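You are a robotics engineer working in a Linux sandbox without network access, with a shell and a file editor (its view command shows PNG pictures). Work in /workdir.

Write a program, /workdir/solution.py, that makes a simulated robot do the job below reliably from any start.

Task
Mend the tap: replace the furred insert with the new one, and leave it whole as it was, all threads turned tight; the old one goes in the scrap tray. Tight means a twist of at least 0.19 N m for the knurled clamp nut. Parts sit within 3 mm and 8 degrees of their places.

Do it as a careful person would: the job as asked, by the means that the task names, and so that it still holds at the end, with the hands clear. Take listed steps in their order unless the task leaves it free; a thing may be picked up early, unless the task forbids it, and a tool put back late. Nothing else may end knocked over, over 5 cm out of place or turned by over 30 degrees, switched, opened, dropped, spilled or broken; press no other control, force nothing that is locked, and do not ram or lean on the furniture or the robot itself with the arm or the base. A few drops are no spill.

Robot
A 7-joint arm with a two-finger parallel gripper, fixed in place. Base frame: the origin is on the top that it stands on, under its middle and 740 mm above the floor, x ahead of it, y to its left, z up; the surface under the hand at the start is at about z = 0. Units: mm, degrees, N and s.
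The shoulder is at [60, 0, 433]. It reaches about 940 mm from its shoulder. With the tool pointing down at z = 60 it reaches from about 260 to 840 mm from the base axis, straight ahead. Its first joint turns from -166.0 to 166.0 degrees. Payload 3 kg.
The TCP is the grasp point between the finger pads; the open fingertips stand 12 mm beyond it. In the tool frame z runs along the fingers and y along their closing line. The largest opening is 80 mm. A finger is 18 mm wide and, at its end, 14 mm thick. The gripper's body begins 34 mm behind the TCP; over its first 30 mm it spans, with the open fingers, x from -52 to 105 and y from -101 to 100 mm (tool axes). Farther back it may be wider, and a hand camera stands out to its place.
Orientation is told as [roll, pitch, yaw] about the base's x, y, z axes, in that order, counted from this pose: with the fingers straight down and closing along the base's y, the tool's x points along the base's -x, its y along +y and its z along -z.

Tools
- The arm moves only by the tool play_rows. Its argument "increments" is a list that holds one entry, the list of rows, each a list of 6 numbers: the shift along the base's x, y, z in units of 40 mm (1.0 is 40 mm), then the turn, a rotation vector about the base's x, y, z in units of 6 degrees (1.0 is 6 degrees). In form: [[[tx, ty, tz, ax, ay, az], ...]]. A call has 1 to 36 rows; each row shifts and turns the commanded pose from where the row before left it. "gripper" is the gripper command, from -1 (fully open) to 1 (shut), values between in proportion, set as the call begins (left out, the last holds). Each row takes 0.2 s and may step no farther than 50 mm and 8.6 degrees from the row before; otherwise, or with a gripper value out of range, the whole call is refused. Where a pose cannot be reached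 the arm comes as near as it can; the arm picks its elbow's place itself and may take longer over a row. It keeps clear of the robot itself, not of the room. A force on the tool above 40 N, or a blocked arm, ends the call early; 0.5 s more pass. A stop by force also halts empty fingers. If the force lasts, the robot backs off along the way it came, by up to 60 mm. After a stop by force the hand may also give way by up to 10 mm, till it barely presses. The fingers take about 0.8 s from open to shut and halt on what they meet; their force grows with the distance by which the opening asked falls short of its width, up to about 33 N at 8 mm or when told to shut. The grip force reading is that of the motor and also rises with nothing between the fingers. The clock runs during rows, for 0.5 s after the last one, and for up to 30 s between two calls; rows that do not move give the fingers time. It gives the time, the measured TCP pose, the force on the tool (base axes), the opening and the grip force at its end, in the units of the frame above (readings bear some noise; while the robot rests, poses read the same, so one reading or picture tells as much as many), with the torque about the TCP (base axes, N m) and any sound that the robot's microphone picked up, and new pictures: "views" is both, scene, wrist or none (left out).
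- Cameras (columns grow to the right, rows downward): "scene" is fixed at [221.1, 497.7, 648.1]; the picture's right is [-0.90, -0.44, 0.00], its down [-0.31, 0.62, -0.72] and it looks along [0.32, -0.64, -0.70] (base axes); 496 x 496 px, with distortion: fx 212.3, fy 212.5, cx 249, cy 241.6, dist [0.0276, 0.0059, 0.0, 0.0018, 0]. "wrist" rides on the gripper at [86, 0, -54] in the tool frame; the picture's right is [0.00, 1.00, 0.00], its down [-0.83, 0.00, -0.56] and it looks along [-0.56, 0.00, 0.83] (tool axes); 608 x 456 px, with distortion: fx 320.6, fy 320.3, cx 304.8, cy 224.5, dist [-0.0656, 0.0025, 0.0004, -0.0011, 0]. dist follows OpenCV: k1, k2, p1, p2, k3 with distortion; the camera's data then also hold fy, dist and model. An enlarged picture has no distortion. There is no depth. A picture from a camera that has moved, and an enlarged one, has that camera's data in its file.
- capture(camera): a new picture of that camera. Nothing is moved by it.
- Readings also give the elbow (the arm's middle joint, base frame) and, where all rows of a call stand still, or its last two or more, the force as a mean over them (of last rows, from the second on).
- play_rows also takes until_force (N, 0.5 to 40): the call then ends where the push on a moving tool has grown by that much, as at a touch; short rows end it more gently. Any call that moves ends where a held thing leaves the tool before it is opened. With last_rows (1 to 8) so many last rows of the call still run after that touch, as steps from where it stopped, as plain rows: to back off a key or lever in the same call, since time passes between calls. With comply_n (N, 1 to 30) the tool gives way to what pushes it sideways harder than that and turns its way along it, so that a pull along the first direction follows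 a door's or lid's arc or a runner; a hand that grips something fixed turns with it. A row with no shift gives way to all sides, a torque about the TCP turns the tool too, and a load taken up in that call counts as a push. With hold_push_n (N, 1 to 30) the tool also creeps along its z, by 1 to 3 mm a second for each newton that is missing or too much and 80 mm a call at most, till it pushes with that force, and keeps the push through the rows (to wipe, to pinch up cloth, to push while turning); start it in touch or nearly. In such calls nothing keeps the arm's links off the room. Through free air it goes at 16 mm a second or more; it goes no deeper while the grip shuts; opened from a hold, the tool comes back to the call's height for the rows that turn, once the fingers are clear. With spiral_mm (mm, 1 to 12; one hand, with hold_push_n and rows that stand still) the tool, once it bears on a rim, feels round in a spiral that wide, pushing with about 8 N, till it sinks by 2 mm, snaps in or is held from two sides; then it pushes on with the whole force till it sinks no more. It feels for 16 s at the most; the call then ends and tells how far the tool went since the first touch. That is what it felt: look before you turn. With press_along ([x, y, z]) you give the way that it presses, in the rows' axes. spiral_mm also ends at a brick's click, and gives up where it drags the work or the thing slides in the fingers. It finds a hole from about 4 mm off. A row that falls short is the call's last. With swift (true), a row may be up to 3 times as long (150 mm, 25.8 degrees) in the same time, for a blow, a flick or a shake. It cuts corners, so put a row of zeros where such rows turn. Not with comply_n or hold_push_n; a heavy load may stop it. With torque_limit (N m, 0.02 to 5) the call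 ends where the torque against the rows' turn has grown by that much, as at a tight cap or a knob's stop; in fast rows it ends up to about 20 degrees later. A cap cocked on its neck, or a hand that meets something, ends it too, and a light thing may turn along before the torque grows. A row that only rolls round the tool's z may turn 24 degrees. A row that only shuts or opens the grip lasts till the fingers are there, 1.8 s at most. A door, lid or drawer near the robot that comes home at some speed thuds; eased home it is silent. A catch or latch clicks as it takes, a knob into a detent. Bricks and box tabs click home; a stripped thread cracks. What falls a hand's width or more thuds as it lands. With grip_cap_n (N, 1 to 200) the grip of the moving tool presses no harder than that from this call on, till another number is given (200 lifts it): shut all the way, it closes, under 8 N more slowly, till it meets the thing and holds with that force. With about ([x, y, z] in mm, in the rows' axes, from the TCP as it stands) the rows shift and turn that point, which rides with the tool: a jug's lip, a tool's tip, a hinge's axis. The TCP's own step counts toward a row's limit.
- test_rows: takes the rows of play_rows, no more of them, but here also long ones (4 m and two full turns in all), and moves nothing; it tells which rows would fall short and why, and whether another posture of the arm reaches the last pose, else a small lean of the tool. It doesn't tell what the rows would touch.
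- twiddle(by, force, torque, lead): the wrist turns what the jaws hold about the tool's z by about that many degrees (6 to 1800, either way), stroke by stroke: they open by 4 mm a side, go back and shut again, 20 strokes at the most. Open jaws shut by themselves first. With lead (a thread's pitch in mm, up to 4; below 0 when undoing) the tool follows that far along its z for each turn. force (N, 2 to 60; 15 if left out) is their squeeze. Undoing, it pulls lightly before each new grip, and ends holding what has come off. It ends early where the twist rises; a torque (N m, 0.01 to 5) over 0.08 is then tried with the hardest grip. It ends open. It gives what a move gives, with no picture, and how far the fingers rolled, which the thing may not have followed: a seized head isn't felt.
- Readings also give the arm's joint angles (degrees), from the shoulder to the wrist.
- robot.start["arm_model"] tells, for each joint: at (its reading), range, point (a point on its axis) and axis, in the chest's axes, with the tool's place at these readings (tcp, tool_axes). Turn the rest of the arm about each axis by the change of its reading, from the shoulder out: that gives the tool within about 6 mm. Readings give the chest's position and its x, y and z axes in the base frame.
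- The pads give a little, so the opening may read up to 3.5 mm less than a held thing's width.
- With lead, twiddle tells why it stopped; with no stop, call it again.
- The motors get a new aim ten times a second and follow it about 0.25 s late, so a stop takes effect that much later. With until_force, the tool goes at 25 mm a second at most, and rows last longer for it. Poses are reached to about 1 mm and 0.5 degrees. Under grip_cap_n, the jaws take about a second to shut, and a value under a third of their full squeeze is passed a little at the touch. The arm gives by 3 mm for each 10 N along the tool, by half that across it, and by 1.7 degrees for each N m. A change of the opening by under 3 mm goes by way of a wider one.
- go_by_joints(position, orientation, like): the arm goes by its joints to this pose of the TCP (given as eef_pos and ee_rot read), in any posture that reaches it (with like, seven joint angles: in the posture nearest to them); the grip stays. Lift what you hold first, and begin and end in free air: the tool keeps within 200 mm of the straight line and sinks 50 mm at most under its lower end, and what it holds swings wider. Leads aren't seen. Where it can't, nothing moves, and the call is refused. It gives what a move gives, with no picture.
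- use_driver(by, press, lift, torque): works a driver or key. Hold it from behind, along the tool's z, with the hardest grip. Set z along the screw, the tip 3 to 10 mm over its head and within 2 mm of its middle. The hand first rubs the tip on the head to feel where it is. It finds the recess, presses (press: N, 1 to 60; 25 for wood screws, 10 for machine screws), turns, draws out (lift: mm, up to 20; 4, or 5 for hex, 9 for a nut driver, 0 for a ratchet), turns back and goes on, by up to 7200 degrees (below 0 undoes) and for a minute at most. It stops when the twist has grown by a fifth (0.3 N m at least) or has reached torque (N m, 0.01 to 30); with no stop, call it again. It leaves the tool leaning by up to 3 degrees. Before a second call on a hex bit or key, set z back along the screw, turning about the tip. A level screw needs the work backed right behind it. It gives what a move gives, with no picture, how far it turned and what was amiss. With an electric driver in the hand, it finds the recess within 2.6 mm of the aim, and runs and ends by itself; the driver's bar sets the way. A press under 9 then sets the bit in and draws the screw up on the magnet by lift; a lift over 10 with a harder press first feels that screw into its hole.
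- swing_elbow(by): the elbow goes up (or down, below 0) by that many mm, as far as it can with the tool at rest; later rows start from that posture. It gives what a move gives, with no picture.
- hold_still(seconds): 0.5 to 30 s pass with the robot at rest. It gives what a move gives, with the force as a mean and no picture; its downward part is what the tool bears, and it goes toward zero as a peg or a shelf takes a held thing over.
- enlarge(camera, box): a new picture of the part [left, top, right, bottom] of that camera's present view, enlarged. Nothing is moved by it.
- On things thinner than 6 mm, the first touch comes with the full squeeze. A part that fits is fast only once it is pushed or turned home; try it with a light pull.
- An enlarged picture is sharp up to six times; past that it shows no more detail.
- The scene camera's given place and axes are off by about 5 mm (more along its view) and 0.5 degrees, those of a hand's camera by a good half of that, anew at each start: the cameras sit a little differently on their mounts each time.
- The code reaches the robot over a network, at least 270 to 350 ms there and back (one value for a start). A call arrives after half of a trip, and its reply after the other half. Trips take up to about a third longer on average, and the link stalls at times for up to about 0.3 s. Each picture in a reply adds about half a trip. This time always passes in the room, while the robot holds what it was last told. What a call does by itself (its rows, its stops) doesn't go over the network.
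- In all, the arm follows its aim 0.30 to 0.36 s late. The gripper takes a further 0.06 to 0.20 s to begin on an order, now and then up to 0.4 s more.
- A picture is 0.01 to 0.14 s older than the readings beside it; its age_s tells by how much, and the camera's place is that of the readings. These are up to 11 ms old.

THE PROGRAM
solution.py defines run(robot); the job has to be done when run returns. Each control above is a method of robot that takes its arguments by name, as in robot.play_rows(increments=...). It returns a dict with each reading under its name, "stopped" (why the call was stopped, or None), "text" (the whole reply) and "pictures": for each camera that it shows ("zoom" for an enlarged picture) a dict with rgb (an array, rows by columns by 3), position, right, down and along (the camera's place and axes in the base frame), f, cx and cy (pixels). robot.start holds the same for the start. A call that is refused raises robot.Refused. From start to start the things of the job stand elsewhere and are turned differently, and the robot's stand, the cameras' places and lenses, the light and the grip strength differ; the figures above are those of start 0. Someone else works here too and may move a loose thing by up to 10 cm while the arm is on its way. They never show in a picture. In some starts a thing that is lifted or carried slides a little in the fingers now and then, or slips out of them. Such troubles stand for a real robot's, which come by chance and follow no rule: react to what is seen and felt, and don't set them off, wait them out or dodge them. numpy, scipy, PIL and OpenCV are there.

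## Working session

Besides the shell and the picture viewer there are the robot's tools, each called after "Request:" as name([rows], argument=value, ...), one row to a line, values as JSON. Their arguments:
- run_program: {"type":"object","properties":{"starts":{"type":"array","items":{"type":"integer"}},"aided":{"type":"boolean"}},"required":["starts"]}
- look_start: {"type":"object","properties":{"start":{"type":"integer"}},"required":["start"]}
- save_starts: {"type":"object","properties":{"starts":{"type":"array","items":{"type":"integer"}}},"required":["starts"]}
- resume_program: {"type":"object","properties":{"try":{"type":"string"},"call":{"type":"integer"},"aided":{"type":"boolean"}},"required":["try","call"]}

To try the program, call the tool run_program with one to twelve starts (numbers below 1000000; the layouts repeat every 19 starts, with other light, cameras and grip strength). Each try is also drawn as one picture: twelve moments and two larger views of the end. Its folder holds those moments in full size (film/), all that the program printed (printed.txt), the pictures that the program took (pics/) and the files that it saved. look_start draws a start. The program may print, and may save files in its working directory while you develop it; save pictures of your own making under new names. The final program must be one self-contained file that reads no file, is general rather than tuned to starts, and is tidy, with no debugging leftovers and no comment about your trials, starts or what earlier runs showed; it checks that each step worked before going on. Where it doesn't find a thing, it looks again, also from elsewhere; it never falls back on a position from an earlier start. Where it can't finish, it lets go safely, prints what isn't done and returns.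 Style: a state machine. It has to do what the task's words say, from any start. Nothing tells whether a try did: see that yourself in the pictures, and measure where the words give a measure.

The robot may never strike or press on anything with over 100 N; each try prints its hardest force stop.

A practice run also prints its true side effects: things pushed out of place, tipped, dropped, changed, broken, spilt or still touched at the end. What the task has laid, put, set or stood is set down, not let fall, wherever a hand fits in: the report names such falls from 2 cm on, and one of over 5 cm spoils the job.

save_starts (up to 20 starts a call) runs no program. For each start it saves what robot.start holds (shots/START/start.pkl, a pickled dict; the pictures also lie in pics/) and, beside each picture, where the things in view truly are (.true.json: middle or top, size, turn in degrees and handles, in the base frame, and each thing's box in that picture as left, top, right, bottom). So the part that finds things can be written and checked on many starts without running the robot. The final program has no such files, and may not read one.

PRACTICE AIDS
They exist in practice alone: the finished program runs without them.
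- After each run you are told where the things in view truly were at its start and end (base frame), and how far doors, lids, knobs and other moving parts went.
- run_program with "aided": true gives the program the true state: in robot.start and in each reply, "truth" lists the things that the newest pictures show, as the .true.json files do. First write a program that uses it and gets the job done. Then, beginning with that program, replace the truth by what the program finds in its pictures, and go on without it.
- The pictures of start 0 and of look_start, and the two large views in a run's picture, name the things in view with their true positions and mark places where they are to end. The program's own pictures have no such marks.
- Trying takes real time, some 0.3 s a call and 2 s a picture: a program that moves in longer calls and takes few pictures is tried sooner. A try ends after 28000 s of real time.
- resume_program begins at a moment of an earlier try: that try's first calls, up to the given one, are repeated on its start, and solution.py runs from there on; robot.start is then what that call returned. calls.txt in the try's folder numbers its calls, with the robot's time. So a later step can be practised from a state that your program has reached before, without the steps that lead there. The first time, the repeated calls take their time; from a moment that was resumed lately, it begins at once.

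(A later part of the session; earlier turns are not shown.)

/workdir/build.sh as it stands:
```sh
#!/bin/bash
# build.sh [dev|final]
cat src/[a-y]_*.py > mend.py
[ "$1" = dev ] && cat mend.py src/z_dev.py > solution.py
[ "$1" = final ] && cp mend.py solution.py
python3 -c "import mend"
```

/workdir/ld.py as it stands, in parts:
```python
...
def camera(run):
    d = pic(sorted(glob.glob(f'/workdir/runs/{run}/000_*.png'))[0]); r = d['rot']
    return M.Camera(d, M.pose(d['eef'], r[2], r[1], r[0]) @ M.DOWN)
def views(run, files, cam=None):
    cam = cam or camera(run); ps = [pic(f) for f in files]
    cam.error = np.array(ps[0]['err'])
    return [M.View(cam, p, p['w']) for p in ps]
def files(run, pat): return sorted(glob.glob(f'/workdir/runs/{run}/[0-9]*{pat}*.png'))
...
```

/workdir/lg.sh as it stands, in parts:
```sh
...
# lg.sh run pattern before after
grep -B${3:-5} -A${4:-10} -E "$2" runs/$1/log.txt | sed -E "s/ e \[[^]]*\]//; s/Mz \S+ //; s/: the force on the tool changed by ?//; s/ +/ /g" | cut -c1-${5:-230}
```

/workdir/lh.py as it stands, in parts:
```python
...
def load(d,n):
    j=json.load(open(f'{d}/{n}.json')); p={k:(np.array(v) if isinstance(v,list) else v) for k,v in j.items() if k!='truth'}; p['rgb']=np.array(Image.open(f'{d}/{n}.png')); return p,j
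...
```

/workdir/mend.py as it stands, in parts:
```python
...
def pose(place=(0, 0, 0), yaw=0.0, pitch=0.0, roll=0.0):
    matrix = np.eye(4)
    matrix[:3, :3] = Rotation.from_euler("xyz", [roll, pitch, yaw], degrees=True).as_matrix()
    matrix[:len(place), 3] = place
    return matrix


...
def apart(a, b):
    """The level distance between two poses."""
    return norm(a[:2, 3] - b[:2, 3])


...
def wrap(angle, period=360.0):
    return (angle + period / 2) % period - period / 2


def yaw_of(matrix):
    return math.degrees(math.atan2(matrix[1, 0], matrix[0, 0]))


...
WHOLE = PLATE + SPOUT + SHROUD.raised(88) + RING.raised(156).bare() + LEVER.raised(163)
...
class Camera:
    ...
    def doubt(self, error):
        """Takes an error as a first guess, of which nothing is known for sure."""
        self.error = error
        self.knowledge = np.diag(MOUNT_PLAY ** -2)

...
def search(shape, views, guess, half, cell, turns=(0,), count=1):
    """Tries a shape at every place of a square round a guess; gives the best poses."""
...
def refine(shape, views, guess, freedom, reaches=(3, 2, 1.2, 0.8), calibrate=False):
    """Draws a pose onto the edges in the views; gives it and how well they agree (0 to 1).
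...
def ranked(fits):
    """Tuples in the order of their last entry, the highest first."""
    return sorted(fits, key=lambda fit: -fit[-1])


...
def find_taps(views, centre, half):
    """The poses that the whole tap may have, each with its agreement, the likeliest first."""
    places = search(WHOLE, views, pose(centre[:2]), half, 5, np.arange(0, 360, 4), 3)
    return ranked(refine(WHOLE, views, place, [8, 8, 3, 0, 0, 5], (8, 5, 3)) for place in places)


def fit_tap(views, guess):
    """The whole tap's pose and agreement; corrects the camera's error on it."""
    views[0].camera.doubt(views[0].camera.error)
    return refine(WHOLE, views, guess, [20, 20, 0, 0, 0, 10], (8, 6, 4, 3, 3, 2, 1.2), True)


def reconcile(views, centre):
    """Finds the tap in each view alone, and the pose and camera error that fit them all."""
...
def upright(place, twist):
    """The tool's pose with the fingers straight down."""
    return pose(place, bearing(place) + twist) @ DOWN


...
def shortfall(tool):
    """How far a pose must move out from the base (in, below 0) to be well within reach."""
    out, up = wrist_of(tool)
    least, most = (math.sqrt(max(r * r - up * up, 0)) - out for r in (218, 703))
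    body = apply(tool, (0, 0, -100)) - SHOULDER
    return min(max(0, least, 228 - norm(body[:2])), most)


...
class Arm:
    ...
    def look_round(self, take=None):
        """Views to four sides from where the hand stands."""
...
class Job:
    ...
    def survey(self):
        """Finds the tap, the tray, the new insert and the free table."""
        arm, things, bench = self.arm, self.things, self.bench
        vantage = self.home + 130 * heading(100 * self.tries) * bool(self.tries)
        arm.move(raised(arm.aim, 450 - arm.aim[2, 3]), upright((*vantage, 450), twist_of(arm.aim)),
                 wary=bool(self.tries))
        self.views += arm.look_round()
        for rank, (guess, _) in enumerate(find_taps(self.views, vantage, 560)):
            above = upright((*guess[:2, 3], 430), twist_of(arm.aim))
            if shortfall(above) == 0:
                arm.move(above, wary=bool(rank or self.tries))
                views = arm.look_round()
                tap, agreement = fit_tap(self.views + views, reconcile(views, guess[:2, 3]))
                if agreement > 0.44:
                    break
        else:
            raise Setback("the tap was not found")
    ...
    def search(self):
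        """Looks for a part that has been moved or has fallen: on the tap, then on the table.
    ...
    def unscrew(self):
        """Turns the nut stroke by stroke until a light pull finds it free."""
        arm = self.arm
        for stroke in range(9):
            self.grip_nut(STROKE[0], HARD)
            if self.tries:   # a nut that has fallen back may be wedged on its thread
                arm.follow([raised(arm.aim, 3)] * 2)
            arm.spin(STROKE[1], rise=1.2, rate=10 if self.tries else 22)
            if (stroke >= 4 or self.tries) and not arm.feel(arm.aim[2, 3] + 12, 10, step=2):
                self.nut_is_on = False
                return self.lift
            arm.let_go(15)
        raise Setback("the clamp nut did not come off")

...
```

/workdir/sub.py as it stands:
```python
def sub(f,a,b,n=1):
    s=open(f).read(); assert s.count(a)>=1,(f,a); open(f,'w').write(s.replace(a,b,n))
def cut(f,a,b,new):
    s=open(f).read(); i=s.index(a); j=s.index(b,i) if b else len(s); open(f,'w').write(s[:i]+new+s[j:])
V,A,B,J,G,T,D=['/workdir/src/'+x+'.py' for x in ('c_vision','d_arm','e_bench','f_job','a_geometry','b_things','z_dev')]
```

View /workdir/pics/m.png

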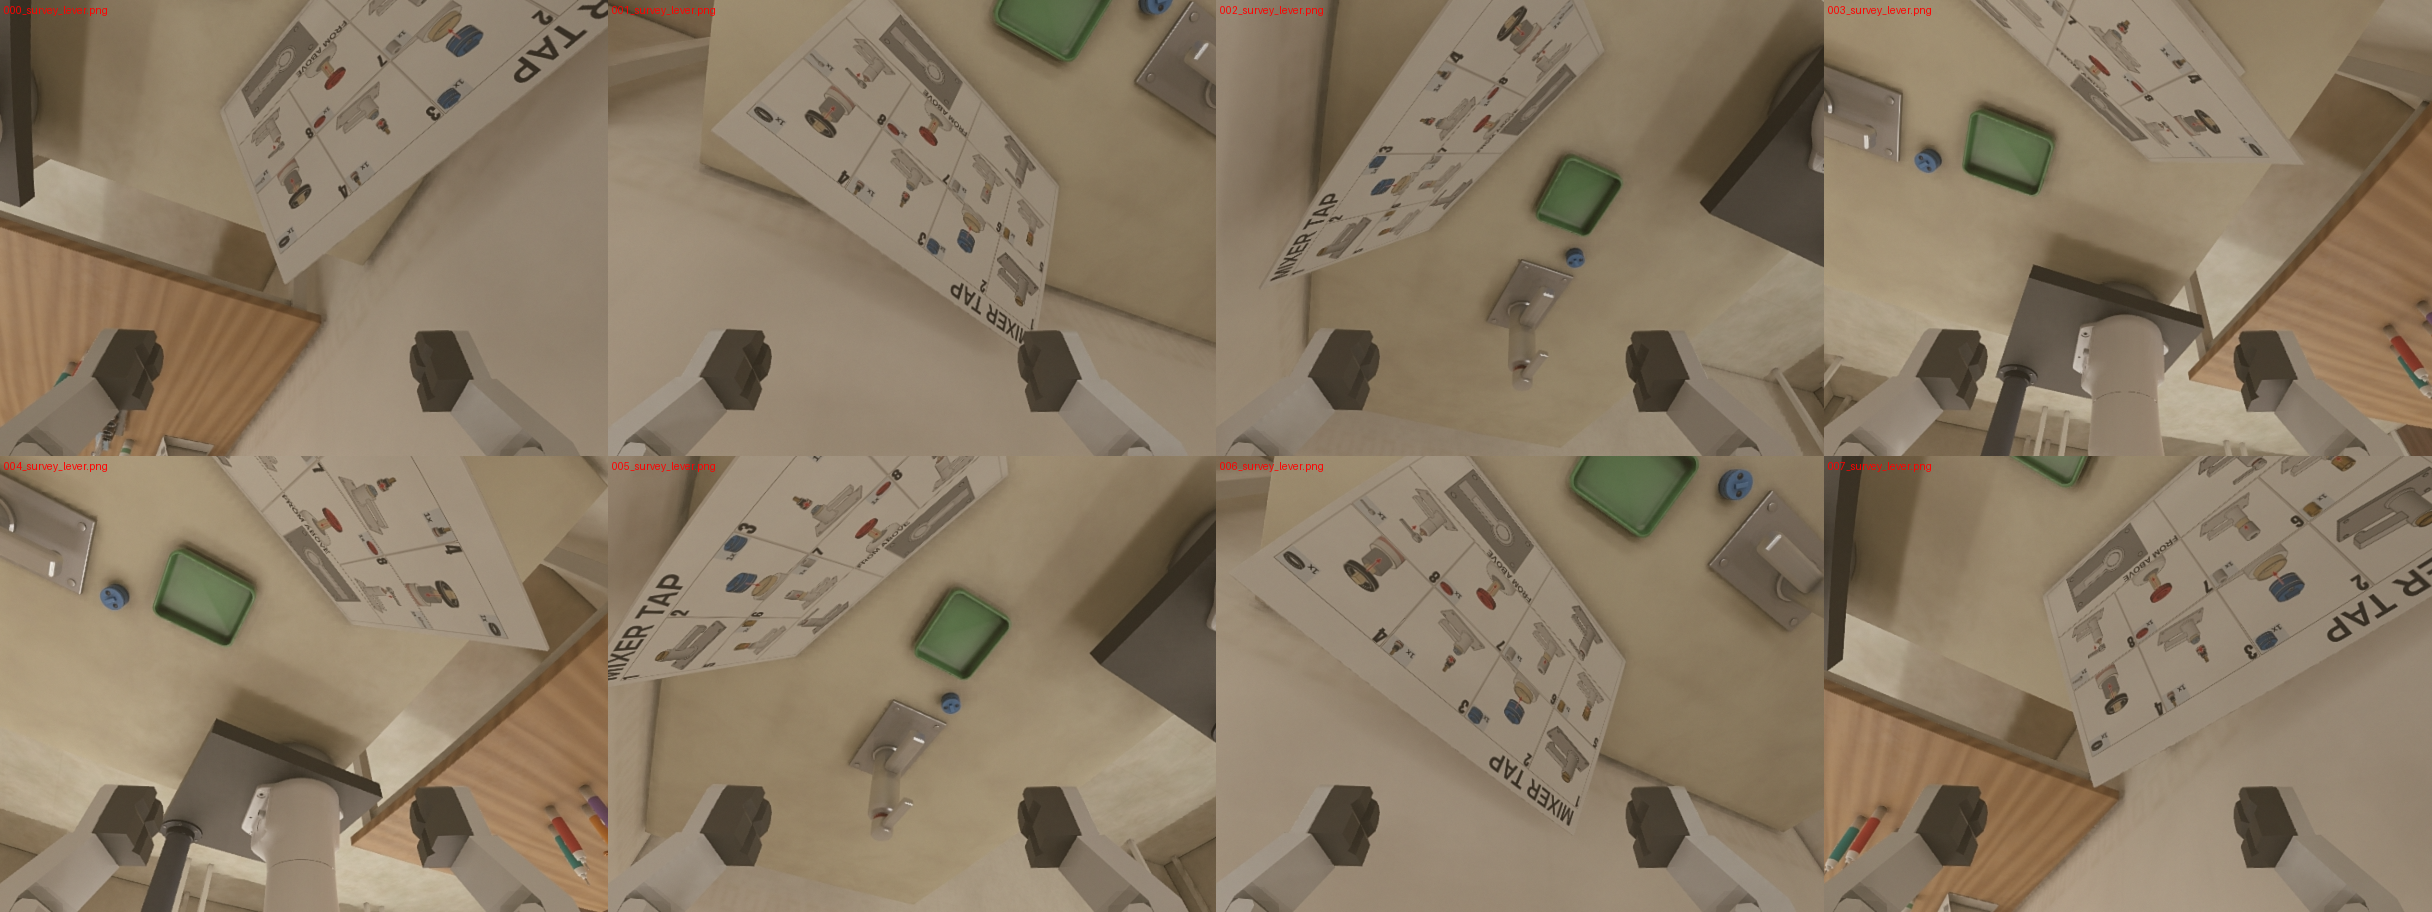

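```bash
cd /workdir; for s in 401 403; do awk '/^== tighten/{f=1} /^== check/{f=0} f' runs/058_start$s/log.txt | sed -E "s/ e \[[^]]*\]//; s/ j [-0-9 ]*//; s/: the torque.*//; s/ +/ /g" | grep -v "grip_ca" | cut -c1-150; done
```

```text
== tighten clamp nut tries 0
215 n13 {'torque_': 0.17} t 456.5 p [569.9, -77.2, 149.6] r [0.2, 0.1, -78.8] F [-2.8, -0.3, -3.9] Mz 0.02 w 47.8 f 30.0
216 n1 {'gripper': -0.57} t 458.1 p [570.8, -76.7, 149.4] r [0.2, 0.1, -78.9] F [-0.1, -0.2, -0.4] Mz 0.01 w 62.6 f 0.2
217 n13 t 461.8 p [570.8, -77.7, 149.6] r [0.0, -0.2, 161.4] F [-0.9, 0.0, -0.6] Mz 0.01 w 62.6 f 0.0
218 n3 t 463.4 p [570.7, -77.9, 152.2] r [0.0, -0.2, 161.2] F [0.9, -0.1, 0.5] Mz 0.03 w 62.6 f 0.1
220 n13 {'torque_': 0.17} t 469.3 p [570.0, -77.2, 151.4] r [0.0, 0.3, -78.5] F [-1.4, 0.6, 2.1] Mz 0.02 w 47.6 f 29.8
221 n1 {'gripper': -0.56} t 470.9 p [570.2, -78.1, 151.1] r [0.1, -0.2, -78.6] F [0.0, 0.2, 0.0] Mz -0.04 w 62.9 f 0.0
222 n13 t 474.5 p [570.0, -77.7, 150.8] r [0.3, -0.1, 161.4] F [-0.1, 0.7, 0.7] Mz -0.02 w 62.9 f 0.1
223 n3 t 476.1 p [570.0, -77.9, 151.0] r [0.3, -0.1, 161.2] F [-0.1, -0.6, 0.2] Mz 0.0 w 62.9 f 0.1
225 n13 {'torque_': 0.17} t 480.0 p [570.1, -78.1, 151.8] r [0.2, 0.2, 143.3] F [-0.6, 0.1, 0.8] Mz 0.1 w 47.6 f 29.7STOP stopped in row 4
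226 n3 t 481.6 p [570.1, -78.1, 151.8] r [0.2, 0.0, 143.1] F [-0.1, 0.8, 0.5] Mz 0.04 w 47.6 f 30.0
227 n3 t 483.3 p [570.1, -78.1, 151.8] r [0.2, 0.0, 140.7] F [2.4, 0.1, 0.2] Mz 0.06 w 47.6 f 29.6
228 n3 t 484.9 p [570.1, -78.1, 151.8] r [0.2, 0.0, 138.4] F [0.9, -0.5, 0.0] Mz 0.05 w 47.6 f 29.8
229 n3 t 486.5 p [570.1, -78.1, 151.8] r [0.2, 0.0, 135.6] F [-0.2, 0.9, 0.4] Mz 0.03 w 47.6 f 30.0
230 n3 t 488.1 p [570.1, -78.1, 151.8] r [0.2, 0.0, 133.1] F [1.0, 0.5, 0.6] Mz 0.06 w 47.6 f 29.8
231 n3 t 489.8 p [570.1, -78.1, 151.8] r [0.2, 0.0, 130.8] F [0.2, -0.9, 0.2] Mz 0.03 w 47.6 f 30.1
232 n3 t 491.4 p [570.1, -78.1, 151.8] r [0.2, 0.0, 128.0] F [0.2, -0.9, 0.4] Mz 0.04 w 47.6 f 29.9
233 n3 t 493.0 p [570.1, -78.1, 151.8] r [0.2, 0.0, 125.7] F [0.0, -0.1, 0.0] Mz 0.01 w 47.6 f 29.6
234 n1 {'gripper': -0.56} t 494.5 p [570.1, -78.1, 151.7] r [0.2, 0.0, 125.7] F [-0.8, 0.1, -0.8] Mz -0.03 w 62.6 f 0.1
235 n4 t 496.4 p [570.1, -78.0, 151.6] r [0.3, 0.1, 163.9] F [-0.4, 0.1, -0.2] Mz 0.01 w 62.6 f 0.1
236 n3 t 498.0 p [570.6, -77.5, 151.1] r [0.3, 0.1, 163.7] F [0.0, 0.0, 0.3] Mz 0.03 w 62.6 f 0.1
238 n36 {'torque_': 0.17} t 509.3 p [569.9, -77.6, 150.0] r [0.0, 0.1, -77.0] F [1.6, -1.5, -0.1] Mz 0.01 w 47.4 f 29.4
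239 n1 {'gripper': -0.56} t 511.7 p [570.1, -77.7, 151.0] r [0.0, 0.1, -77.0] F [0.1, 0.4, 0.2] Mz 0.0 w 62.3 f 0.0
240 n13 t 515.4 p [570.3, -78.2, 150.7] r [-0.3, -0.1, 163.0] F [0.0, -0.8, -0.1] Mz 0.01 w 62.3 f 0.1
241 n3 t 517.0 p [570.0, -78.2, 152.4] r [-0.3, -0.1, 162.7] F [0.8, 0.5, -0.2] Mz 0.0 w 62.3 f 0.2
243 n36 {'torque_': 0.17} t 520.7 p [570.0, -78.2, 152.4] r [-0.3, 0.1, 158.9] F [-0.4, -1.0, 1.0] Mz 0.0 w 47.4 f 29.7STOP stopped in row 4
244 n3 t 522.4 p [570.0, -78.2, 152.3] r [-0.3, 0.1, 157.0] F [-0.9, -0.4, 0.3] Mz 0.05 w 47.4 f 30.1
245 n3 t 524.0 p [570.0, -78.2, 152.3] r [-0.2, 0.2, 154.6] F [0.8, -1.1, -0.3] Mz 0.02 w 47.4 f 29.7
246 n3 t 525.7 p [570.0, -78.2, 152.3] r [-0.2, 0.0, 152.1] F [0.1, 0.5, 0.3] Mz 0.0 w 47.4 f 29.6
247 n3 t 527.3 p [570.0, -78.2, 152.3] r [-0.2, 0.0, 149.5] F [0.0, 0.2, -0.8] Mz 0.04 w 47.4 f 30.2
248 n3 t 529.0 p [570.0, -78.2, 152.3] r [-0.2, 0.0, 147.1] F [0.1, -1.2, -0.3] Mz 0.07 w 47.4 f 30.0
249 n3 t 530.7 p [570.0, -78.2, 152.3] r [-0.2, 0.0, 144.7] F [-0.1, 0.0, 0.3] Mz 0.05 w 47.4 f 29.9
250 n3 t 532.4 p [570.0, -78.3, 152.3] r [-0.2, 0.0, 141.9] F [-0.6, 0.8, -0.3] Mz 0.02 w 47.4 f 29.9
251 n3 t 534.0 p [570.0, -78.3, 152.3] r [-0.2, 0.0, 139.6] F [0.0, 0.1, 1.1] Mz 0.03 w 47.4 f 30.3
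252 n1 {'gripper': -0.56} t 535.4 p [570.0, -78.3, 152.2] r [-0.2, 0.0, 139.6] F [0.4, 0.3, 0.4] Mz -0.02 w 62.2 f 0.1
253 n4 t 537.3 p [569.9, -78.2, 152.1] r [-0.1, 0.0, 161.8] F [-0.3, 0.4, 1.1] Mz -0.02 w 62.2 f 0.1
254 n3 t 539.0 p [570.2, -78.1, 151.1] r [-0.1, 0.0, 161.8] F [-0.1, -0.3, 0.3] Mz 0.03 w 62.2 f 0.1
256 n36 {'torque_': 0.17} t 549.5 p [570.0, -77.9, 150.0] r [-0.1, 0.2, -78.6] F [-4.8, -1.6, -0.3] Mz 0.03 w 47.6 f 29.9
257 n1 {'gripper': -0.56} t 551.2 p [570.8, -77.8, 151.3] r [0.1, 0.2, -78.3] F [0.9, 0.3, -0.6] Mz -0.02 w 63.1 f 0.1
258 n13 t 554.9 p [570.4, -77.3, 151.2] r [0.3, 0.1, 161.9] F [0.0, -0.3, 0.4] Mz 0.05 w 63.1 f 0.0
259 n3 t 556.6 p [570.4, -77.3, 152.1] r [0.3, 0.0, 161.7] F [0.6, 0.4, 0.9] Mz -0.03 w 63.1 f 0.0
261 n36 {'torque_': 0.17} t 561.0 p [570.2, -78.1, 152.1] r [0.3, 0.1, 142.8] F [-0.7, 0.2, 0.0] Mz -0.03 w 47.6 f 30.3STOP stopped in row 5
262 n3 t 563.6 p [570.1, -78.1, 152.1] r [0.2, 0.1, 140.8] F [1.2, 0.3, -0.4] Mz 0.08 w 47.6 f 29.9
263 n3 t 565.2 p [570.2, -78.1, 152.1] r [0.2, -0.3, 138.4] F [0.9, 0.2, 0.3] Mz 0.04 w 47.6 f 30.0
264 n3 t 566.9 p [570.2, -78.1, 152.1] r [0.2, -0.1, 135.9] F [0.1, 0.2, 0.6] Mz 0.02 w 47.6 f 29.4
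265 n3 t 568.5 p [570.2, -78.1, 152.0] r [0.2, -0.1, 133.4] F [0.2, 0.1, -0.1] Mz 0.07 w 47.6 f 30.1
266 n3 t 570.2 p [570.1, -78.1, 152.0] r [0.2, -0.1, 130.8] F [0.3, -0.3, 0.0] Mz 0.03 w 47.6 f 29.8
267 n3 t 571.9 p [570.1, -78.1, 152.0] r [0.2, -0.1, 128.3] F [0.1, -0.7, 0.3] Mz 0.06 w 47.6 f 30.6
268 n3 t 573.5 p [570.1, -78.1, 152.0] r [0.2, -0.1, 125.6] F [-0.2, -0.4, 0.0] Mz 0.08 w 47.6 f 30.3
269 n3 t 575.2 p [570.1, -78.1, 152.0] r [0.2, -0.1, 123.6] F [0.0, 0.6, 0.4] Mz 0.12 w 47.6 f 29.8
270 n1 {'gripper': -0.56} t 577.6 p [570.1, -78.2, 151.9] r [0.2, -0.1, 123.1] F [0.4, -0.2, 0.6] Mz 0.01 w 62.8 f 0.1
271 n4 t 579.4 p [570.3, -78.7, 152.4] r [0.0, -0.3, 161.7] F [-0.6, 0.4, 0.9] Mz 0.0 w 62.8 f 0.0
272 n3 t 581.1 p [570.0, -77.8, 152.4] r [0.0, -0.4, 161.5] F [-0.1, -0.3, 0.5] Mz -0.02 w 62.8 f 0.1
274 n36 {'torque_': 0.17} t 586.1 p [570.1, -78.4, 151.4] r [0.1, 0.1, 117.5] F [-0.1, 1.2, -0.4] Mz -0.23 w 47.1 f 29.0STOP stopped in row 10
275 n3 t 587.8 p [570.2, -78.6, 151.4] r [0.1, 0.1, 116.6] F [-0.8, 0.2, 0.5] Mz 0.55 w 46.7 f 28.8
276 n3 t 589.5 p [570.1, -78.4, 151.4] r [0.1, 0.1, 114.2] F [-0.2, 0.0, 0.0] Mz 0.61 w 47.0 f 29.5
277 n3 t 591.1 p [570.0, -78.7, 151.4] r [0.0, 0.0, 111.4] F [-0.7, 0.3, 0.7] Mz 0.45 w 47.2 f 29.3
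278 n1 {'gripper': -0.78} t 592.8 p [570.0, -78.6, 151.4] r [0.0, 0.0, 110.4] F [-0.2, -0.3, 1.0] Mz -0.01 w 71.1 f 0.1
== tighten clamp nut tries 0
202 n13 {'torque_': 0.17} t 397.4 p [418.5, -457.2, 149.8] r [0.3, 0.2, 109.3] F [-0.7, -0.6, -3.6] Mz -0.03 w 47.6 f 22.5STOP stopped in row 3
203 n3 t 398.9 p [418.6, -457.3, 149.8] r [0.3, 0.0, 107.0] F [0.9, -0.1, -3.7] Mz 0.01 w 47.6 f 23.1
204 n3 t 400.4 p [418.6, -457.2, 149.8] r [0.3, 0.0, 104.6] F [0.2, -0.3, -3.1] Mz 0.05 w 47.6 f 23.4
205 n3 t 401.9 p [418.7, -457.2, 149.8] r [0.3, 0.0, 102.2] F [-1.9, -2.4, -3.2] Mz 0.06 w 47.6 f 23.0
206 n3 t 403.4 p [418.7, -457.2, 149.8] r [0.3, 0.0, 99.5] F [-2.7, -0.1, -0.9] Mz 0.05 w 47.6 f 22.8
207 n3 t 404.9 p [418.7, -457.2, 149.8] r [0.3, 0.0, 97.3] F [-2.2, -2.6, -2.4] Mz 0.05 w 47.6 f 22.8
208 n3 t 406.4 p [418.8, -457.2, 149.8] r [0.3, 0.0, 94.6] F [-3.2, -2.4, -3.2] Mz 0.06 w 47.6 f 22.9
209 n3 t 408.0 p [418.8, -457.2, 149.8] r [0.3, 0.0, 92.4] F [-3.7, -3.0, -1.1] Mz 0.01 w 47.6 f 23.4
210 n3 t 409.5 p [418.8, -457.2, 149.8] r [0.3, 0.0, 89.8] F [-0.6, -1.6, 0.0] Mz 0.03 w 47.6 f 23.1
211 n1 {'gripper': -0.56} t 410.8 p [418.8, -457.2, 149.7] r [0.3, 0.0, 89.8] F [0.1, -0.4, 0.1] Mz 0.03 w 62.7 f 0.1
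212 n4 t 412.5 p [418.7, -457.5, 149.9] r [0.3, 0.0, 118.7] F [-0.7, -0.1, -1.5] Mz 0.01 w 62.7 f 0.1
213 n3 t 414.0 p [418.5, -457.4, 150.9] r [0.2, 0.0, 118.5] F [-0.3, 0.7, -0.3] Mz 0.04 w 62.7 f 0.0
215 n13 {'torque_': 0.17} t 417.5 p [418.6, -457.6, 150.9] r [0.2, -0.1, 115.1] F [1.0, 1.4, -0.1] Mz -0.03 w 47.5 f 23.1STOP stopped in row 3
216 n3 t 419.0 p [418.7, -457.6, 150.9] r [0.2, -0.1, 113.2] F [0.3, -0.9, 0.7] Mz 0.03 w 47.5 f 23.0
217 n3 t 421.4 p [418.7, -457.6, 150.9] r [0.2, -0.1, 110.6] F [0.8, -1.3, -3.1] Mz 0.04 w 47.5 f 22.9
218 n3 t 422.9 p [418.7, -457.6, 150.9] r [0.2, -0.1, 108.0] F [-0.1, -0.2, -2.4] Mz 0.07 w 47.5 f 23.0
219 n3 t 424.4 p [418.7, -457.6, 150.9] r [0.2, 0.2, 105.5] F [0.2, 0.3, -0.7] Mz 0.03 w 47.5 f 22.7
220 n3 t 425.9 p [418.7, -457.6, 150.8] r [0.2, 0.2, 103.1] F [0.4, 0.5, -0.5] Mz 0.07 w 47.5 f 23.3
221 n3 t 427.4 p [418.7, -457.5, 150.8] r [0.2, 0.2, 100.7] F [1.5, -2.7, -0.9] Mz 0.09 w 47.5 f 23.0
222 n3 t 428.9 p [418.7, -457.6, 150.8] r [0.2, 0.1, 98.3] F [0.1, -0.6, 0.0] Mz 0.03 w 47.5 f 22.8
223 n3 t 430.4 p [418.8, -457.6, 150.8] r [0.2, 0.1, 95.7] F [0.2, -0.5, -0.4] Mz 0.05 w 47.5 f 22.6
224 n1 {'gripper': -0.56} t 432.8 p [418.7, -457.5, 150.7] r [0.2, 0.1, 95.7] F [0.3, 0.2, 0.1] Mz -0.02 w 62.2 f 0.0
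225 n4 t 434.5 p [418.5, -457.9, 150.9] r [-0.1, 0.1, 118.5] F [0.3, 0.4, -0.1] Mz 0.01 w 62.2 f 0.0
226 n3 t 436.0 p [418.0, -458.3, 151.8] r [0.0, 0.1, 118.4] F [-0.7, 0.1, -0.2] Mz 0.02 w 62.2 f 0.0
228 n13 {'torque_': 0.17} t 441.7 p [418.7, -457.9, 150.5] r [0.1, 0.1, -121.5] F [0.7, -0.5, 0.1] Mz 0.0 w 47.1 f 22.6
229 n1 {'gripper': -0.55} t 443.0 p [418.7, -458.0, 150.5] r [0.1, 0.1, -121.5] F [-0.2, 1.1, 0.2] Mz -0.02 w 62.0 f 0.1
230 n13 t 446.5 p [418.4, -458.6, 149.7] r [-0.1, 0.2, 118.4] F [-0.4, -0.1, -0.2] Mz -0.03 w 62.0 f 0.1
231 n3 t 448.0 p [419.2, -457.4, 151.0] r [-0.1, 0.2, 118.1] F [-1.1, 0.3, 0.2] Mz -0.02 w 62.0 f 0.2
233 n36 {'torque_': 0.17} t 458.3 p [418.6, -458.3, 150.0] r [0.0, -0.2, -121.7] F [-2.0, -0.8, 0.5] Mz 0.02 w 47.4 f 22.9
234 n1 {'gripper': -0.56} t 459.6 p [419.4, -457.6, 149.9] r [0.0, -0.2, -121.7] F [0.2, 0.2, -0.4] Mz 0.01 w 62.4 f 0.0
235 n13 t 463.1 p [418.9, -457.3, 151.1] r [0.2, 0.0, 118.8] F [0.7, -0.6, 0.6] Mz 0.0 w 62.4 f 0.0
236 n3 t 464.6 p [419.0, -458.1, 152.7] r [0.1, 0.0, 118.4] F [1.2, -1.2, 0.5] Mz 0.01 w 62.4 f 0.0
237 n3 t 466.1 p [419.2, -458.3, 151.7] r [0.1, 0.0, 117.9] F [-0.3, 0.4, -0.5] Mz 0.02 w 62.4 f 0.2
239 n36 {'torque_': 0.17} t 476.4 p [418.3, -458.6, 150.6] r [0.1, -0.1, -122.2] F [-0.1, -0.6, 0.5] Mz 0.02 w 47.7 f 22.8
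240 n1 {'gripper': -0.57} t 477.7 p [418.3, -458.6, 150.5] r [0.1, -0.1, -122.2] F [0.3, 0.2, 0.1] Mz 0.02 w 62.5 f 0.1
241 n13 t 481.2 p [419.2, -458.1, 150.1] r [0.1, -0.1, 118.2] F [-0.3, -0.5, 0.0] Mz 0.01 w 62.5 f 0.1
242 n3 t 482.8 p [418.1, -458.0, 151.9] r [0.1, -0.1, 117.9] F [-1.4, -0.4, -0.3] Mz -0.01 w 62.5 f 0.1
244 n36 {'torque_': 0.17} t 493.0 p [418.9, -458.2, 150.7] r [0.0, -0.1, -122.4] F [2.7, -4.2, -0.4] Mz 0.04 w 47.0 f 22.8
245 n1 {'gripper': -0.55} t 494.7 p [418.9, -458.3, 150.7] r [0.0, -0.1, -122.5] F [-0.7, 0.4, 0.3] Mz 0.0 w 62.1 f 0.0
246 n13 t 498.2 p [418.1, -457.3, 151.9] r [-0.2, -0.1, 118.0] F [-1.0, -0.1, 0.7] Mz -0.01 w 62.1 f 0.1
247 n3 t 499.8 p [418.0, -457.4, 152.9] r [-0.2, -0.2, 117.6] F [0.8, -0.3, 0.0] Mz 0.0 w 62.1 f 0.1
248 n3 t 501.3 p [418.0, -457.6, 151.9] r [-0.2, -0.2, 118.1] F [0.1, 0.0, -0.4] Mz 0.01 w 62.1 f 0.0
250 n36 {'torque_': 0.17} t 510.0 p [418.8, -458.0, 151.9] r [0.2, 0.0, -36.0] F [-0.2, 1.0, 0.8] Mz -0.34 w 47.5 f 22.7STOP stopped in row 26
251 n3 t 511.6 p [418.9, -458.1, 151.8] r [0.2, 0.1, -37.3] F [-0.8, -0.1, 0.8] Mz 0.34 w 47.5 f 23.0
252 n3 t 513.1 p [418.9, -458.1, 151.8] r [0.2, 0.1, -39.7] F [0.1, -0.1, -3.2] Mz 0.38 w 47.5 f 22.6
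253 n3 t 514.6 p [419.1, -458.2, 151.8] r [0.2, 0.1, -42.3] F [-1.7, 1.8, 0.7] Mz 0.35 w 47.5 f 23.0
254 n1 {'gripper': -0.79} t 515.9 p [419.1, -458.3, 151.8] r [0.2, 0.1, -42.8] F [0.3, 0.5, 0.0] Mz -0.03 w 71.0 f 0.0
```

```bash
cd /workdir; cat > ft.py <<'E'
from ld import *
import re, time, os
from multiprocessing import Pool
Bs=pickle.load(open('/tmp/w/benches.pkl','rb'))
runs={}
for d in sorted(glob.glob('runs/0[3-9]*')):
    r=d[5:]
    if len(files(r,'survey'))>=8 and os.path.exists(d+'/log.txt') and glob.glob(d+'/000_survey*'): runs[int(r.split('start')[1])]=r
def one(k):
    r=runs[k]; V=views(r,files(r,'survey')[:4]); V[0].camera.error=np.zeros(6); tap=Bs[k%19]['tap']; c=V[0].tool[:2,3]
    t=time.process_time()
    P=M.search(M.WHOLE,V,M.pose(c),560,5,np.arange(0,360,4),24)
    F=[M.refine(M.WHOLE,V,p,[8,8,3,0,0,5],(8,5,3)) for p in P]
    return k,round(M.norm(c-tap[:2,3])),[(M.apart(p,tap)<60,a,M.shortfall(M.upright((*p[:2,3],430),0))==0) for p,a in F],time.process_time()-t
R=Pool(2).map(one,list(runs)); pickle.dump(R,open('/tmp/w/ft.pkl','wb'))
print(len(R),max(r[3] for r in R))
for k,d,F,_ in R:
    o=[]
    for n in (3,8,24):
        S=sorted([f for f in F[:n] if f[2]],key=lambda f:-f[1]); o.append(next((i for i,f in enumerate(S) if f[0]),-1))
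    if any(o): print(k,d,'raw',next((i for i,f in enumerate(F) if f[0]),-1),o,'ag',[round(f[1],2) for f in F if f[0]][:2],round(max(f[1] for f in F if not f[0]),2))
E
time python3 - < ft.py
```

```text
91 1.3744463299999996
10 409 raw 0 [0, 0, 1] ag [np.float64(0.38)] 0.4
74 481 raw 3 [-1, 0, 0] ag [np.float64(0.32)] 0.18
real	1m6.322s
user	2m1.038s
sys	0m1.523s
```

```bash
cd /workdir; python3 - <<'E'
from ld import *
R=pickle.load(open('/tmp/w/ft.pkl','rb'))
for k,d,F,_ in R:
    if d>380: print(k,d,'raw',next((i for i,f in enumerate(F) if f[0]),-1),'ag',[round(float(f[1]),2) for f in F if f[0]][:2],round(max(f[1] for f in F[:8] if not f[0]),2))
r='058_start407'
for n in (4,20):
  V=views(r,files(r,'survey')[:4]+files(r,'survey')[16:n]); V[0].camera.error=np.zeros(6)
  for c in (V[0].tool[:2,3],(480,181),(481,180),(479,183),(482,182)):
    P=M.search(M.WHOLE,V,M.pose(c),560,5,np.arange(0,360,4),8)
    print([(int(p[0,3]),int(p[1,3]),round(float(M.refine(M.WHOLE,V,p,[8,8,3,0,0,5],(8,5,3))[1]),2)) for p in P])
import re
for d in sorted(glob.glob('runs/05[3578]_*')):
    on=False; tot=0; last=None
    for l in open(d+'/log.txt'):
        if l.startswith('=='): on=l.startswith('== tighten')
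        m=re.search(r' r \[\S+ \S+ (\S+)\].* w (\S+)',l)
        if m:
            y=float(m[1])
            if on and float(m[2])<49 and 'grip_ca' not in l: tot+=(last-y+10)%360-10
            last=y
    print(d[5:].replace('_start','/'),round(tot),end='; ')
E
```

```text
10 409 raw 0 ag [0.38] 0.15
13 401 raw 0 ag [0.55] 0.2
72 389 raw 0 ag [0.41] 0.16
74 481 raw 3 ag [0.32] 0.15
75 392 raw 0 ag [0.47] 0.22
16 394 raw 0 ag [0.44] 0.16
89 433 raw 1 ag [0.46] 0.14
11 386 raw 0 ag [0.45, 0.09] 0.23
100 392 raw 0 ag [0.44, 0.31] 0.16
111 432 raw 2 ag [0.38] 0.14
112 411 raw 0 ag [0.46] 0.17
400 403 raw 0 ag [0.45] 0.28
407 483 raw 2 ag [0.51] 0.12
[(449, 225, 0.11), (419, 150, 0.09), (284, 625, 0.51), (239, 175, 0.07), (239, 60, 0.09), (239, 85, 0.08), (424, 180, 0.12), (429, 305, 0.1)]
[(445, 221, 0.1), (285, 621, 0.58), (420, 151, 0.09), (240, 176, 0.07), (240, 86, 0.08), (240, 61, 0.08), (425, 181, 0.12), (455, 136, 0.16)]
[(286, 620, 0.6), (446, 220, 0.11), (421, 150, 0.09), (236, 175, 0.08), (236, 85, 0.08), (456, 140, 0.16), (236, 50, 0.09), (411, 180, 0.11)]
[(419, 153, 0.1), (239, 178, 0.08), (449, 223, 0.12), (289, 618, 0.42), (239, 53, 0.08), (239, 88, 0.08), (429, 308, 0.1), (334, 333, 0.11)]
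[(447, 222, 0.12), (417, 152, 0.09), (287, 617, 0.41), (237, 177, 0.09), (237, 47, 0.08), (237, 87, 0.08), (457, 142, 0.16), (427, 312, 0.09)]
[(284, 620, 0.46), (234, 100, 0.08), (279, 555, 0.25), (239, 175, 0.08), (429, 345, 0.08), (409, 180, 0.09), (404, 220, 0.09), (409, 160, 0.11)]
[(285, 621, 0.46), (235, 101, 0.08), (280, 556, 0.25), (240, 176, 0.09), (430, 346, 0.09), (405, 221, 0.1), (410, 181, 0.09), (310, 176, 0.09)]
[(286, 620, 0.45), (236, 100, 0.08), (281, 555, 0.24), (236, 175, 0.08), (426, 345, 0.09), (406, 220, 0.08), (411, 180, 0.1), (311, 175, 0.09)]
[(284, 623, 0.43), (234, 98, 0.08), (239, 178, 0.08), (279, 558, 0.23), (429, 348, 0.08), (414, 178, 0.1), (404, 223, 0.1), (309, 173, 0.09)]
[(287, 622, 0.4), (237, 102, 0.08), (237, 177, 0.08), (282, 557, 0.24), (427, 347, 0.08), (412, 177, 0.08), (407, 222, 0.08), (317, 112, 0.08)]
053/103 0; 053/104 1075; 053/105 1111; 053/107 1074; 053/108 1171; 053/109 1071; 053/110 1076; 053/111 1311; 053/112 1076; 053/113 1074; 053/119 1134; 053/1949 1076; 055/0 1072; 055/1 0; 055/10 1461; 055/14 1076; 055/16 1075; 055/2 0; 055/3 1187; 055/4 0; 055/6 1155; 055/7 0; 055/8 0; 055/9 1081; 057/10 1148; 057/11 1173; 057/12 1073; 057/13 1105; 057/15 0; 057/17 1078; 057/2 1112; 057/3 1074; 057/4 1075; 057/5 1075; 057/6 1260; 057/8 1075; 058/400 1077; 058/401 1107; 058/402 1078; 058/403 1169; 058/404 1137; 058/405 1078; 058/406 1074; 058/407 1150; 058/408 1206; 058/409 1249; 058/410 1072; 058/411 1203; 
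```

```bash
cd /workdir; python3 - <<'E'
from sub import *
sub(V,'''np.arange(0, 360, 4), 3)
    return ranked(refine(WHOLE, views, place, [8, 8, 3, 0, 0, 5], (8, 5, 3)) for place in places)''','''np.arange(0, 360, 4), 10)
    fits = (refine(WHOLE, views, place, [8, 8, 3, 0, 0, 5], (8, 5, 3)) for place in places)
    return ranked(fits)[:3]''')
sub(J,'''        self.views += arm.look_round()
        for rank''','''        self.views += arm.look_round()
        arm.camera.doubt(np.zeros(6))
        for rank''')
sub(J,'''        for stroke in range(9):
            if arm.part is None:''','''        for stroke in range(12):
            if arm.part is None:''')
E
./build.sh dev; cat > sv.py <<'E'
from ld import *
import re, time, os
from multiprocessing import Pool
Bs=pickle.load(open('/tmp/w/benches.pkl','rb'))
runs={}
for d in sorted(glob.glob('runs/0[4-9]*')):
    r=d[5:]
    if len(files(r,'survey'))==12 and glob.glob(d+'/000_survey*'): runs[int(r.split('start')[1])]=r
def one(k):
    r=runs[k]; V=views(r,files(r,'survey')); V[0].camera.doubt(np.zeros(6)); tap=Bs[k%19]['tap']; c=V[0].tool[:2,3]
    g=next(g for g,_ in M.find_taps(V[:4],c,560) if M.shortfall(M.upright((*g[:2,3],430),0))==0)
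    t,a=M.fit_tap(V[:8],M.reconcile(V[4:8],g[:2,3]))
    return k,M.apart(g,tap),M.apart(t,tap),M.wrap(M.yaw_of(t)-M.yaw_of(tap)),a
R=np.array(Pool(2).map(one,list(runs)))
print(len(R),abs(R[:,1:]).max(0),np.sort(R[:,4])[:5]); print(R[(R[:,2]>2)|(R[:,4]<0.5)])
E
time python3 - < sv.py
```

```text
53 [62.    1.67  0.55  0.68] [0.57 0.57 0.57 0.57 0.58]
[]
real	0m59.786s
user	1m49.938s
sys	0m1.104s
```

```bash
cd /workdir; rm -rf src_v8; cp -r src src_v8; ./build.sh final; awk 'length>100' solution.py; grep -nE "open\(|_log|start[0-9]|TODO" solution.py; wc -l solution.py; md5sum solution.py
```

```text
1029:    def is_open(self, thing, placed):
1808 solution.py
c4583524cddf676874bf6205f82db56b  solution.py
```

Request:
run_program(starts=[412,413,414,415,416,417,418,419,420,421,422,423])

```text
start 412: the program ran to its end; ended at 958 s after 443 calls; force stops 0; side effects: none; picture: runs/059_start412/film.png
truly, at the start (base frame, mm): new insert middle [103.0, 402.0, 14.0], turned 95.0 degrees; tap shroud middle [178.0, 620.0, 121.0], turned -90.0 degrees; heat stop ring middle [178.0, 620.0, 160.0], turned -90.0 degrees; tap lever middle [178.0, 583.0, 176.0], turned -90.0 degrees; scrap tray top [208.0, 310.0, 4.0], turned -90.0 degrees
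truly, at the end (base frame, mm): tap shroud middle [178.0, 620.0, 121.0], turned -90.0 degrees; tap lever middle [179.0, 583.0, 175.0], turned -90.0 degrees; leaflet middle [433.0, 353.0, 133.0], turned -92.0 degrees
Setback: the lever slipped from the fingers
Setback: the hand has no room at the lever
Setback: the hand has no room at the lever

start 413: the program ran to its end; ended at 588 s after 281 calls; force stops 0; side effects: none; picture: runs/059_start413/film.png
truly, at the start (base frame, mm): new insert middle [587.0, 35.0, 14.0], turned 165.0 degrees; tap shroud middle [480.0, 178.0, 121.0], turned 0.0 degrees; heat stop ring middle [480.0, 178.0, 160.0], turned 0.0 degrees; tap lever middle [517.0, 178.0, 176.0], turned 0.0 degrees; scrap tray top [790.0, 208.0, 4.0], turned 0.0 degrees
truly, at the end (base frame, mm): tap shroud middle [481.0, 177.0, 121.0], turned 0.0 degrees; heat stop ring middle [480.0, 177.0, 161.0], turned 0.0 degrees; tap lever middle [517.0, 177.0, 175.0], turned 0.0 degrees; furred insert middle [790.0, 210.0, 18.0], turned 0.0 degrees; scrap tray top [790.0, 208.0, 4.0], turned 0.0 degrees

start 414: the program ran to its end; ended at 586 s after 279 calls; force stops 0; side effects: none; picture: runs/059_start414/film.png
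truly, at the start (base frame, mm): new insert middle [404.0, 21.0, 14.0], turned 51.0 degrees; tap shroud middle [570.0, -78.0, 121.0], turned 180.0 degrees; heat stop ring middle [570.0, -78.0, 160.0], turned -180.0 degrees; tap lever middle [533.0, -78.0, 176.0], turned 180.0 degrees; scrap tray top [260.0, -108.0, 4.0], turned 180.0 degrees; scrap tray middle [260.0, -108.0, 13.0], turned 180.0 degrees
truly, at the end (base frame, mm): tap shroud middle [570.0, -77.0, 121.0], turned -180.0 degrees; heat stop ring middle [570.0, -78.0, 161.0], turned -179.0 degrees; tap lever middle [533.0, -78.0, 175.0], turned 180.0 degrees; furred insert middle [260.0, -116.0, 18.0], turned 60.0 degrees; scrap tray top [260.0, -108.0, 4.0], turned -180.0 degrees

start 415: the program ran to its end; ended at 701 s after 316 calls; force stops 0; side effects: none; picture: runs/059_start415/film.png
truly, at the start (base frame, mm): new insert middle [87.0, -455.0, 14.0], turned 22.0 degrees; tap shroud middle [72.0, -620.0, 121.0], turned 90.0 degrees; heat stop ring middle [72.0, -620.0, 160.0], turned 90.0 degrees; tap lever middle [72.0, -583.0, 176.0], turned 90.0 degrees; scrap tray top [42.0, -310.0, 4.0], turned 90.0 degrees; leaflet middle [-185.0, -433.0, 133.0], turned 95.0 degrees; scrap tray middle [42.0, -310.0, 13.0], turned 90.0 degrees
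truly, at the end (base frame, mm): tap shroud middle [72.0, -621.0, 121.0], turned 90.0 degrees; tap lever middle [71.0, -584.0, 175.0], turned 90.0 degrees; furred insert middle [41.0, -311.0, 18.0], turned 165.0 degrees; scrap tray top [42.0, -310.0, 4.0], turned 90.0 degrees; leaflet middle [-185.0, -433.0, 133.0], turned 95.0 degrees

start 416: the program ran to its end; ended at 710 s after 330 calls; force stops 0; side effects: none; picture: runs/059_start416/film.png
truly, at the start (base frame, mm): new insert middle [526.0, -332.0, 14.0], turned -122.0 degrees; tap shroud middle [454.0, -423.0, 121.0], turned 135.0 degrees; heat stop ring middle [454.0, -423.0, 160.0], turned 135.0 degrees; tap lever middle [428.0, -397.0, 176.0], turned 135.0 degrees; scrap tray top [380.0, -192.0, 4.0], turned 148.0 degrees; leaflet middle [48.0, -472.0, 133.0], turned 141.0 degrees
truly, at the end (base frame, mm): tap shroud middle [454.0, -423.0, 121.0], turned 134.0 degrees; heat stop ring middle [453.0, -422.0, 160.0], turned -66.0 degrees; tap lever middle [428.0, -397.0, 176.0], turned 136.0 degrees; furred insert middle [380.0, -192.0, 18.0], turned -135.0 degrees; scrap tray top [381.0, -192.0, 4.0], turned 148.0 degrees; scrap tray middle [381.0, -192.0, 13.0], turned 148.0 degrees
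Setback: the heat stop ring slipped from the fingers

start 417: the program ran to its end; ended at 594 s after 286 calls; force stops 0; side effects: none; picture: runs/059_start417/film.png
truly, at the start (base frame, mm): new insert middle [311.0, 120.0, 14.0], turned 28.0 degrees; tap shroud middle [570.0, -78.0, 121.0], turned 180.0 degrees; heat stop ring middle [570.0, -78.0, 160.0], turned -180.0 degrees; tap lever middle [533.0, -78.0, 176.0], turned 180.0 degrees; scrap tray top [260.0, -108.0, 4.0], turned 180.0 degrees; leaflet middle [199.0, -334.0, 133.0], turned -169.0 degrees
truly, at the end (base frame, mm): tap shroud middle [570.0, -78.0, 121.0], turned 177.0 degrees; tap lever middle [533.0, -79.0, 175.0], turned -179.0 degrees; furred insert middle [261.0, -115.0, 18.0], turned 45.0 degrees; scrap tray top [260.0, -108.0, 4.0], turned 180.0 degrees
Setback: the clamp nut did not go home
Setback: the clamp nut is caught

start 418: the program ran to its end; ended at 637 s after 299 calls; force stops 0; side effects: none; picture: runs/059_start418/film.png
truly, at the start (base frame, mm): new insert middle [592.0, 452.0, 14.0], turned -59.0 degrees; tap shroud middle [426.0, 253.0, 121.0], turned 45.0 degrees; tap lever middle [452.0, 279.0, 176.0], turned 45.0 degrees; scrap tray top [695.0, 272.0, 4.0], turned -80.0 degrees
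truly, at the end (base frame, mm): tap shroud middle [426.0, 254.0, 121.0], turned 46.0 degrees; heat stop ring middle [425.0, 254.0, 161.0], turned 44.0 degrees; tap lever middle [452.0, 279.0, 175.0], turned 45.0 degrees; furred insert middle [695.0, 272.0, 18.0], turned 15.0 degrees; scrap tray top [695.0, 272.0, 4.0], turned -80.0 degrees; leaflet middle [484.0, 585.0, 133.0], turned 37.0 degrees; scrap tray middle [695.0, 272.0, 13.0], turned -80.0 degrees
Setback: the shroud slipped from the fingers

start 419: the program ran to its end; ended at 570 s after 278 calls; force stops 0; side effects: none; picture: runs/059_start419/film.png
truly, at the start (base frame, mm): new insert middle [435.0, -280.0, 14.0], turned 18.0 degrees; tap shroud middle [383.0, -494.0, 121.0], turned 135.0 degrees; heat stop ring middle [383.0, -494.0, 160.0], turned 135.0 degrees; tap lever middle [357.0, -467.0, 176.0], turned 135.0 degrees; scrap tray top [309.0, -179.0, 4.0], turned -122.0 degrees; leaflet middle [48.0, -539.0, 133.0], turned 126.0 degrees
truly, at the end (base frame, mm): tap shroud middle [384.0, -494.0, 121.0], turned 132.0 degrees; tap lever middle [357.0, -469.0, 176.0], turned 136.0 degrees; furred insert middle [310.0, -180.0, 18.0], turned 148.0 degrees; scrap tray top [309.0, -179.0, 4.0], turned -122.0 degrees; leaflet middle [48.0, -539.0, 133.0], turned 126.0 degrees

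start 420: the program ran to its end; ended at 1008 s after 477 calls; force stops 0; side effects: none; picture: runs/059_start420/film.png
truly, at the start (base frame, mm): new insert middle [335.0, 77.0, 14.0], turned -111.0 degrees; tap shroud middle [570.0, -78.0, 121.0], turned 180.0 degrees; tap lever middle [533.0, -78.0, 176.0], turned 180.0 degrees; scrap tray top [260.0, -108.0, 4.0], turned 180.0 degrees; leaflet middle [327.0, -308.0, 133.0], turned 177.0 degrees; scrap tray middle [260.0, -108.0, 13.0], turned 180.0 degrees
truly, at the end (base frame, mm): tap shroud middle [570.0, -78.0, 121.0], turned -180.0 degrees; heat stop ring middle [570.0, -77.0, 160.0], turned 45.0 degrees; tap lever middle [533.0, -78.0, 176.0], turned -179.0 degrees; furred insert middle [260.0, -116.0, 18.0], turned 57.0 degrees; scrap tray top [260.0, -108.0, 4.0], turned 180.0 degrees; leaflet middle [327.0, -308.0, 133.0], turned 177.0 degrees
Setback: the heat stop ring slipped from the fingers
Setback: the cartridge slipped from the fingers
Setback: the hand has no room at the cartridge

start 421: the program ran to its end; ended at 596 s after 278 calls; force stops 0; side effects: none; picture: runs/059_start421/film.png
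truly, at the start (base frame, mm): new insert middle [653.0, 414.0, 14.0], turned 62.0 degrees; tap shroud middle [355.0, 324.0, 121.0], turned 45.0 degrees; heat stop ring middle [355.0, 324.0, 160.0], turned 45.0 degrees; tap lever middle [381.0, 350.0, 176.0], turned 45.0 degrees; scrap tray top [553.0, 564.0, 4.0], turned 45.0 degrees; leaflet middle [357.0, 695.0, 133.0], turned 63.0 degrees
truly, at the end (base frame, mm): tap shroud middle [355.0, 324.0, 121.0], turned 46.0 degrees; heat stop ring middle [355.0, 323.0, 161.0], turned 45.0 degrees; tap lever middle [381.0, 349.0, 175.0], turned 45.0 degrees; furred insert middle [554.0, 564.0, 18.0], turned 60.0 degrees; scrap tray top [553.0, 564.0, 4.0], turned 45.0 degrees

start 422: the program ran to its end; ended at 598 s after 294 calls; force stops 1, the hardest at 40 N; side effects: none; picture: runs/059_start422/film.png
truly, at the start (base frame, mm): new insert middle [332.0, -108.0, 14.0], turned -124.0 degrees; tap shroud middle [419.0, -458.0, 121.0], turned 135.0 degrees; tap lever middle [393.0, -432.0, 176.0], turned 135.0 degrees; scrap tray top [419.0, -254.0, 4.0], turned 82.0 degrees
truly, at the end (base frame, mm): tap shroud middle [419.0, -459.0, 121.0], turned 135.0 degrees; tap lever middle [392.0, -433.0, 175.0], turned 135.0 degrees; furred insert middle [418.0, -255.0, 18.0], turned 105.0 degrees; scrap tray top [419.0, -254.0, 4.0], turned 82.0 degrees; scrap tray middle [419.0, -254.0, 13.0], turned 82.0 degrees

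start 423: the program ran to its end; ended at 620 s after 295 calls; force stops 0; side effects: none; picture: runs/059_start423/film.png
truly, at the start (base frame, mm): new insert middle [71.0, 600.0, 14.0], turned 70.0 degrees; tap shroud middle [143.0, 536.0, 121.0], turned 45.0 degrees; heat stop ring middle [143.0, 536.0, 160.0], turned 45.0 degrees; tap lever middle [169.0, 562.0, 176.0], turned 45.0 degrees; scrap tray top [341.0, 776.0, 4.0], turned 45.0 degrees
truly, at the end (base frame, mm): tap shroud middle [143.0, 537.0, 121.0], turned 45.0 degrees; heat stop ring middle [143.0, 536.0, 161.0], turned 45.0 degrees; tap lever middle [169.0, 562.0, 175.0], turned 45.0 degrees; furred insert middle [337.0, 769.0, 18.0], turned 0.0 degrees; scrap tray top [341.0, 777.0, 4.0], turned 45.0 degrees; leaflet middle [180.0, 902.0, 133.0], turned 51.0 degrees
```

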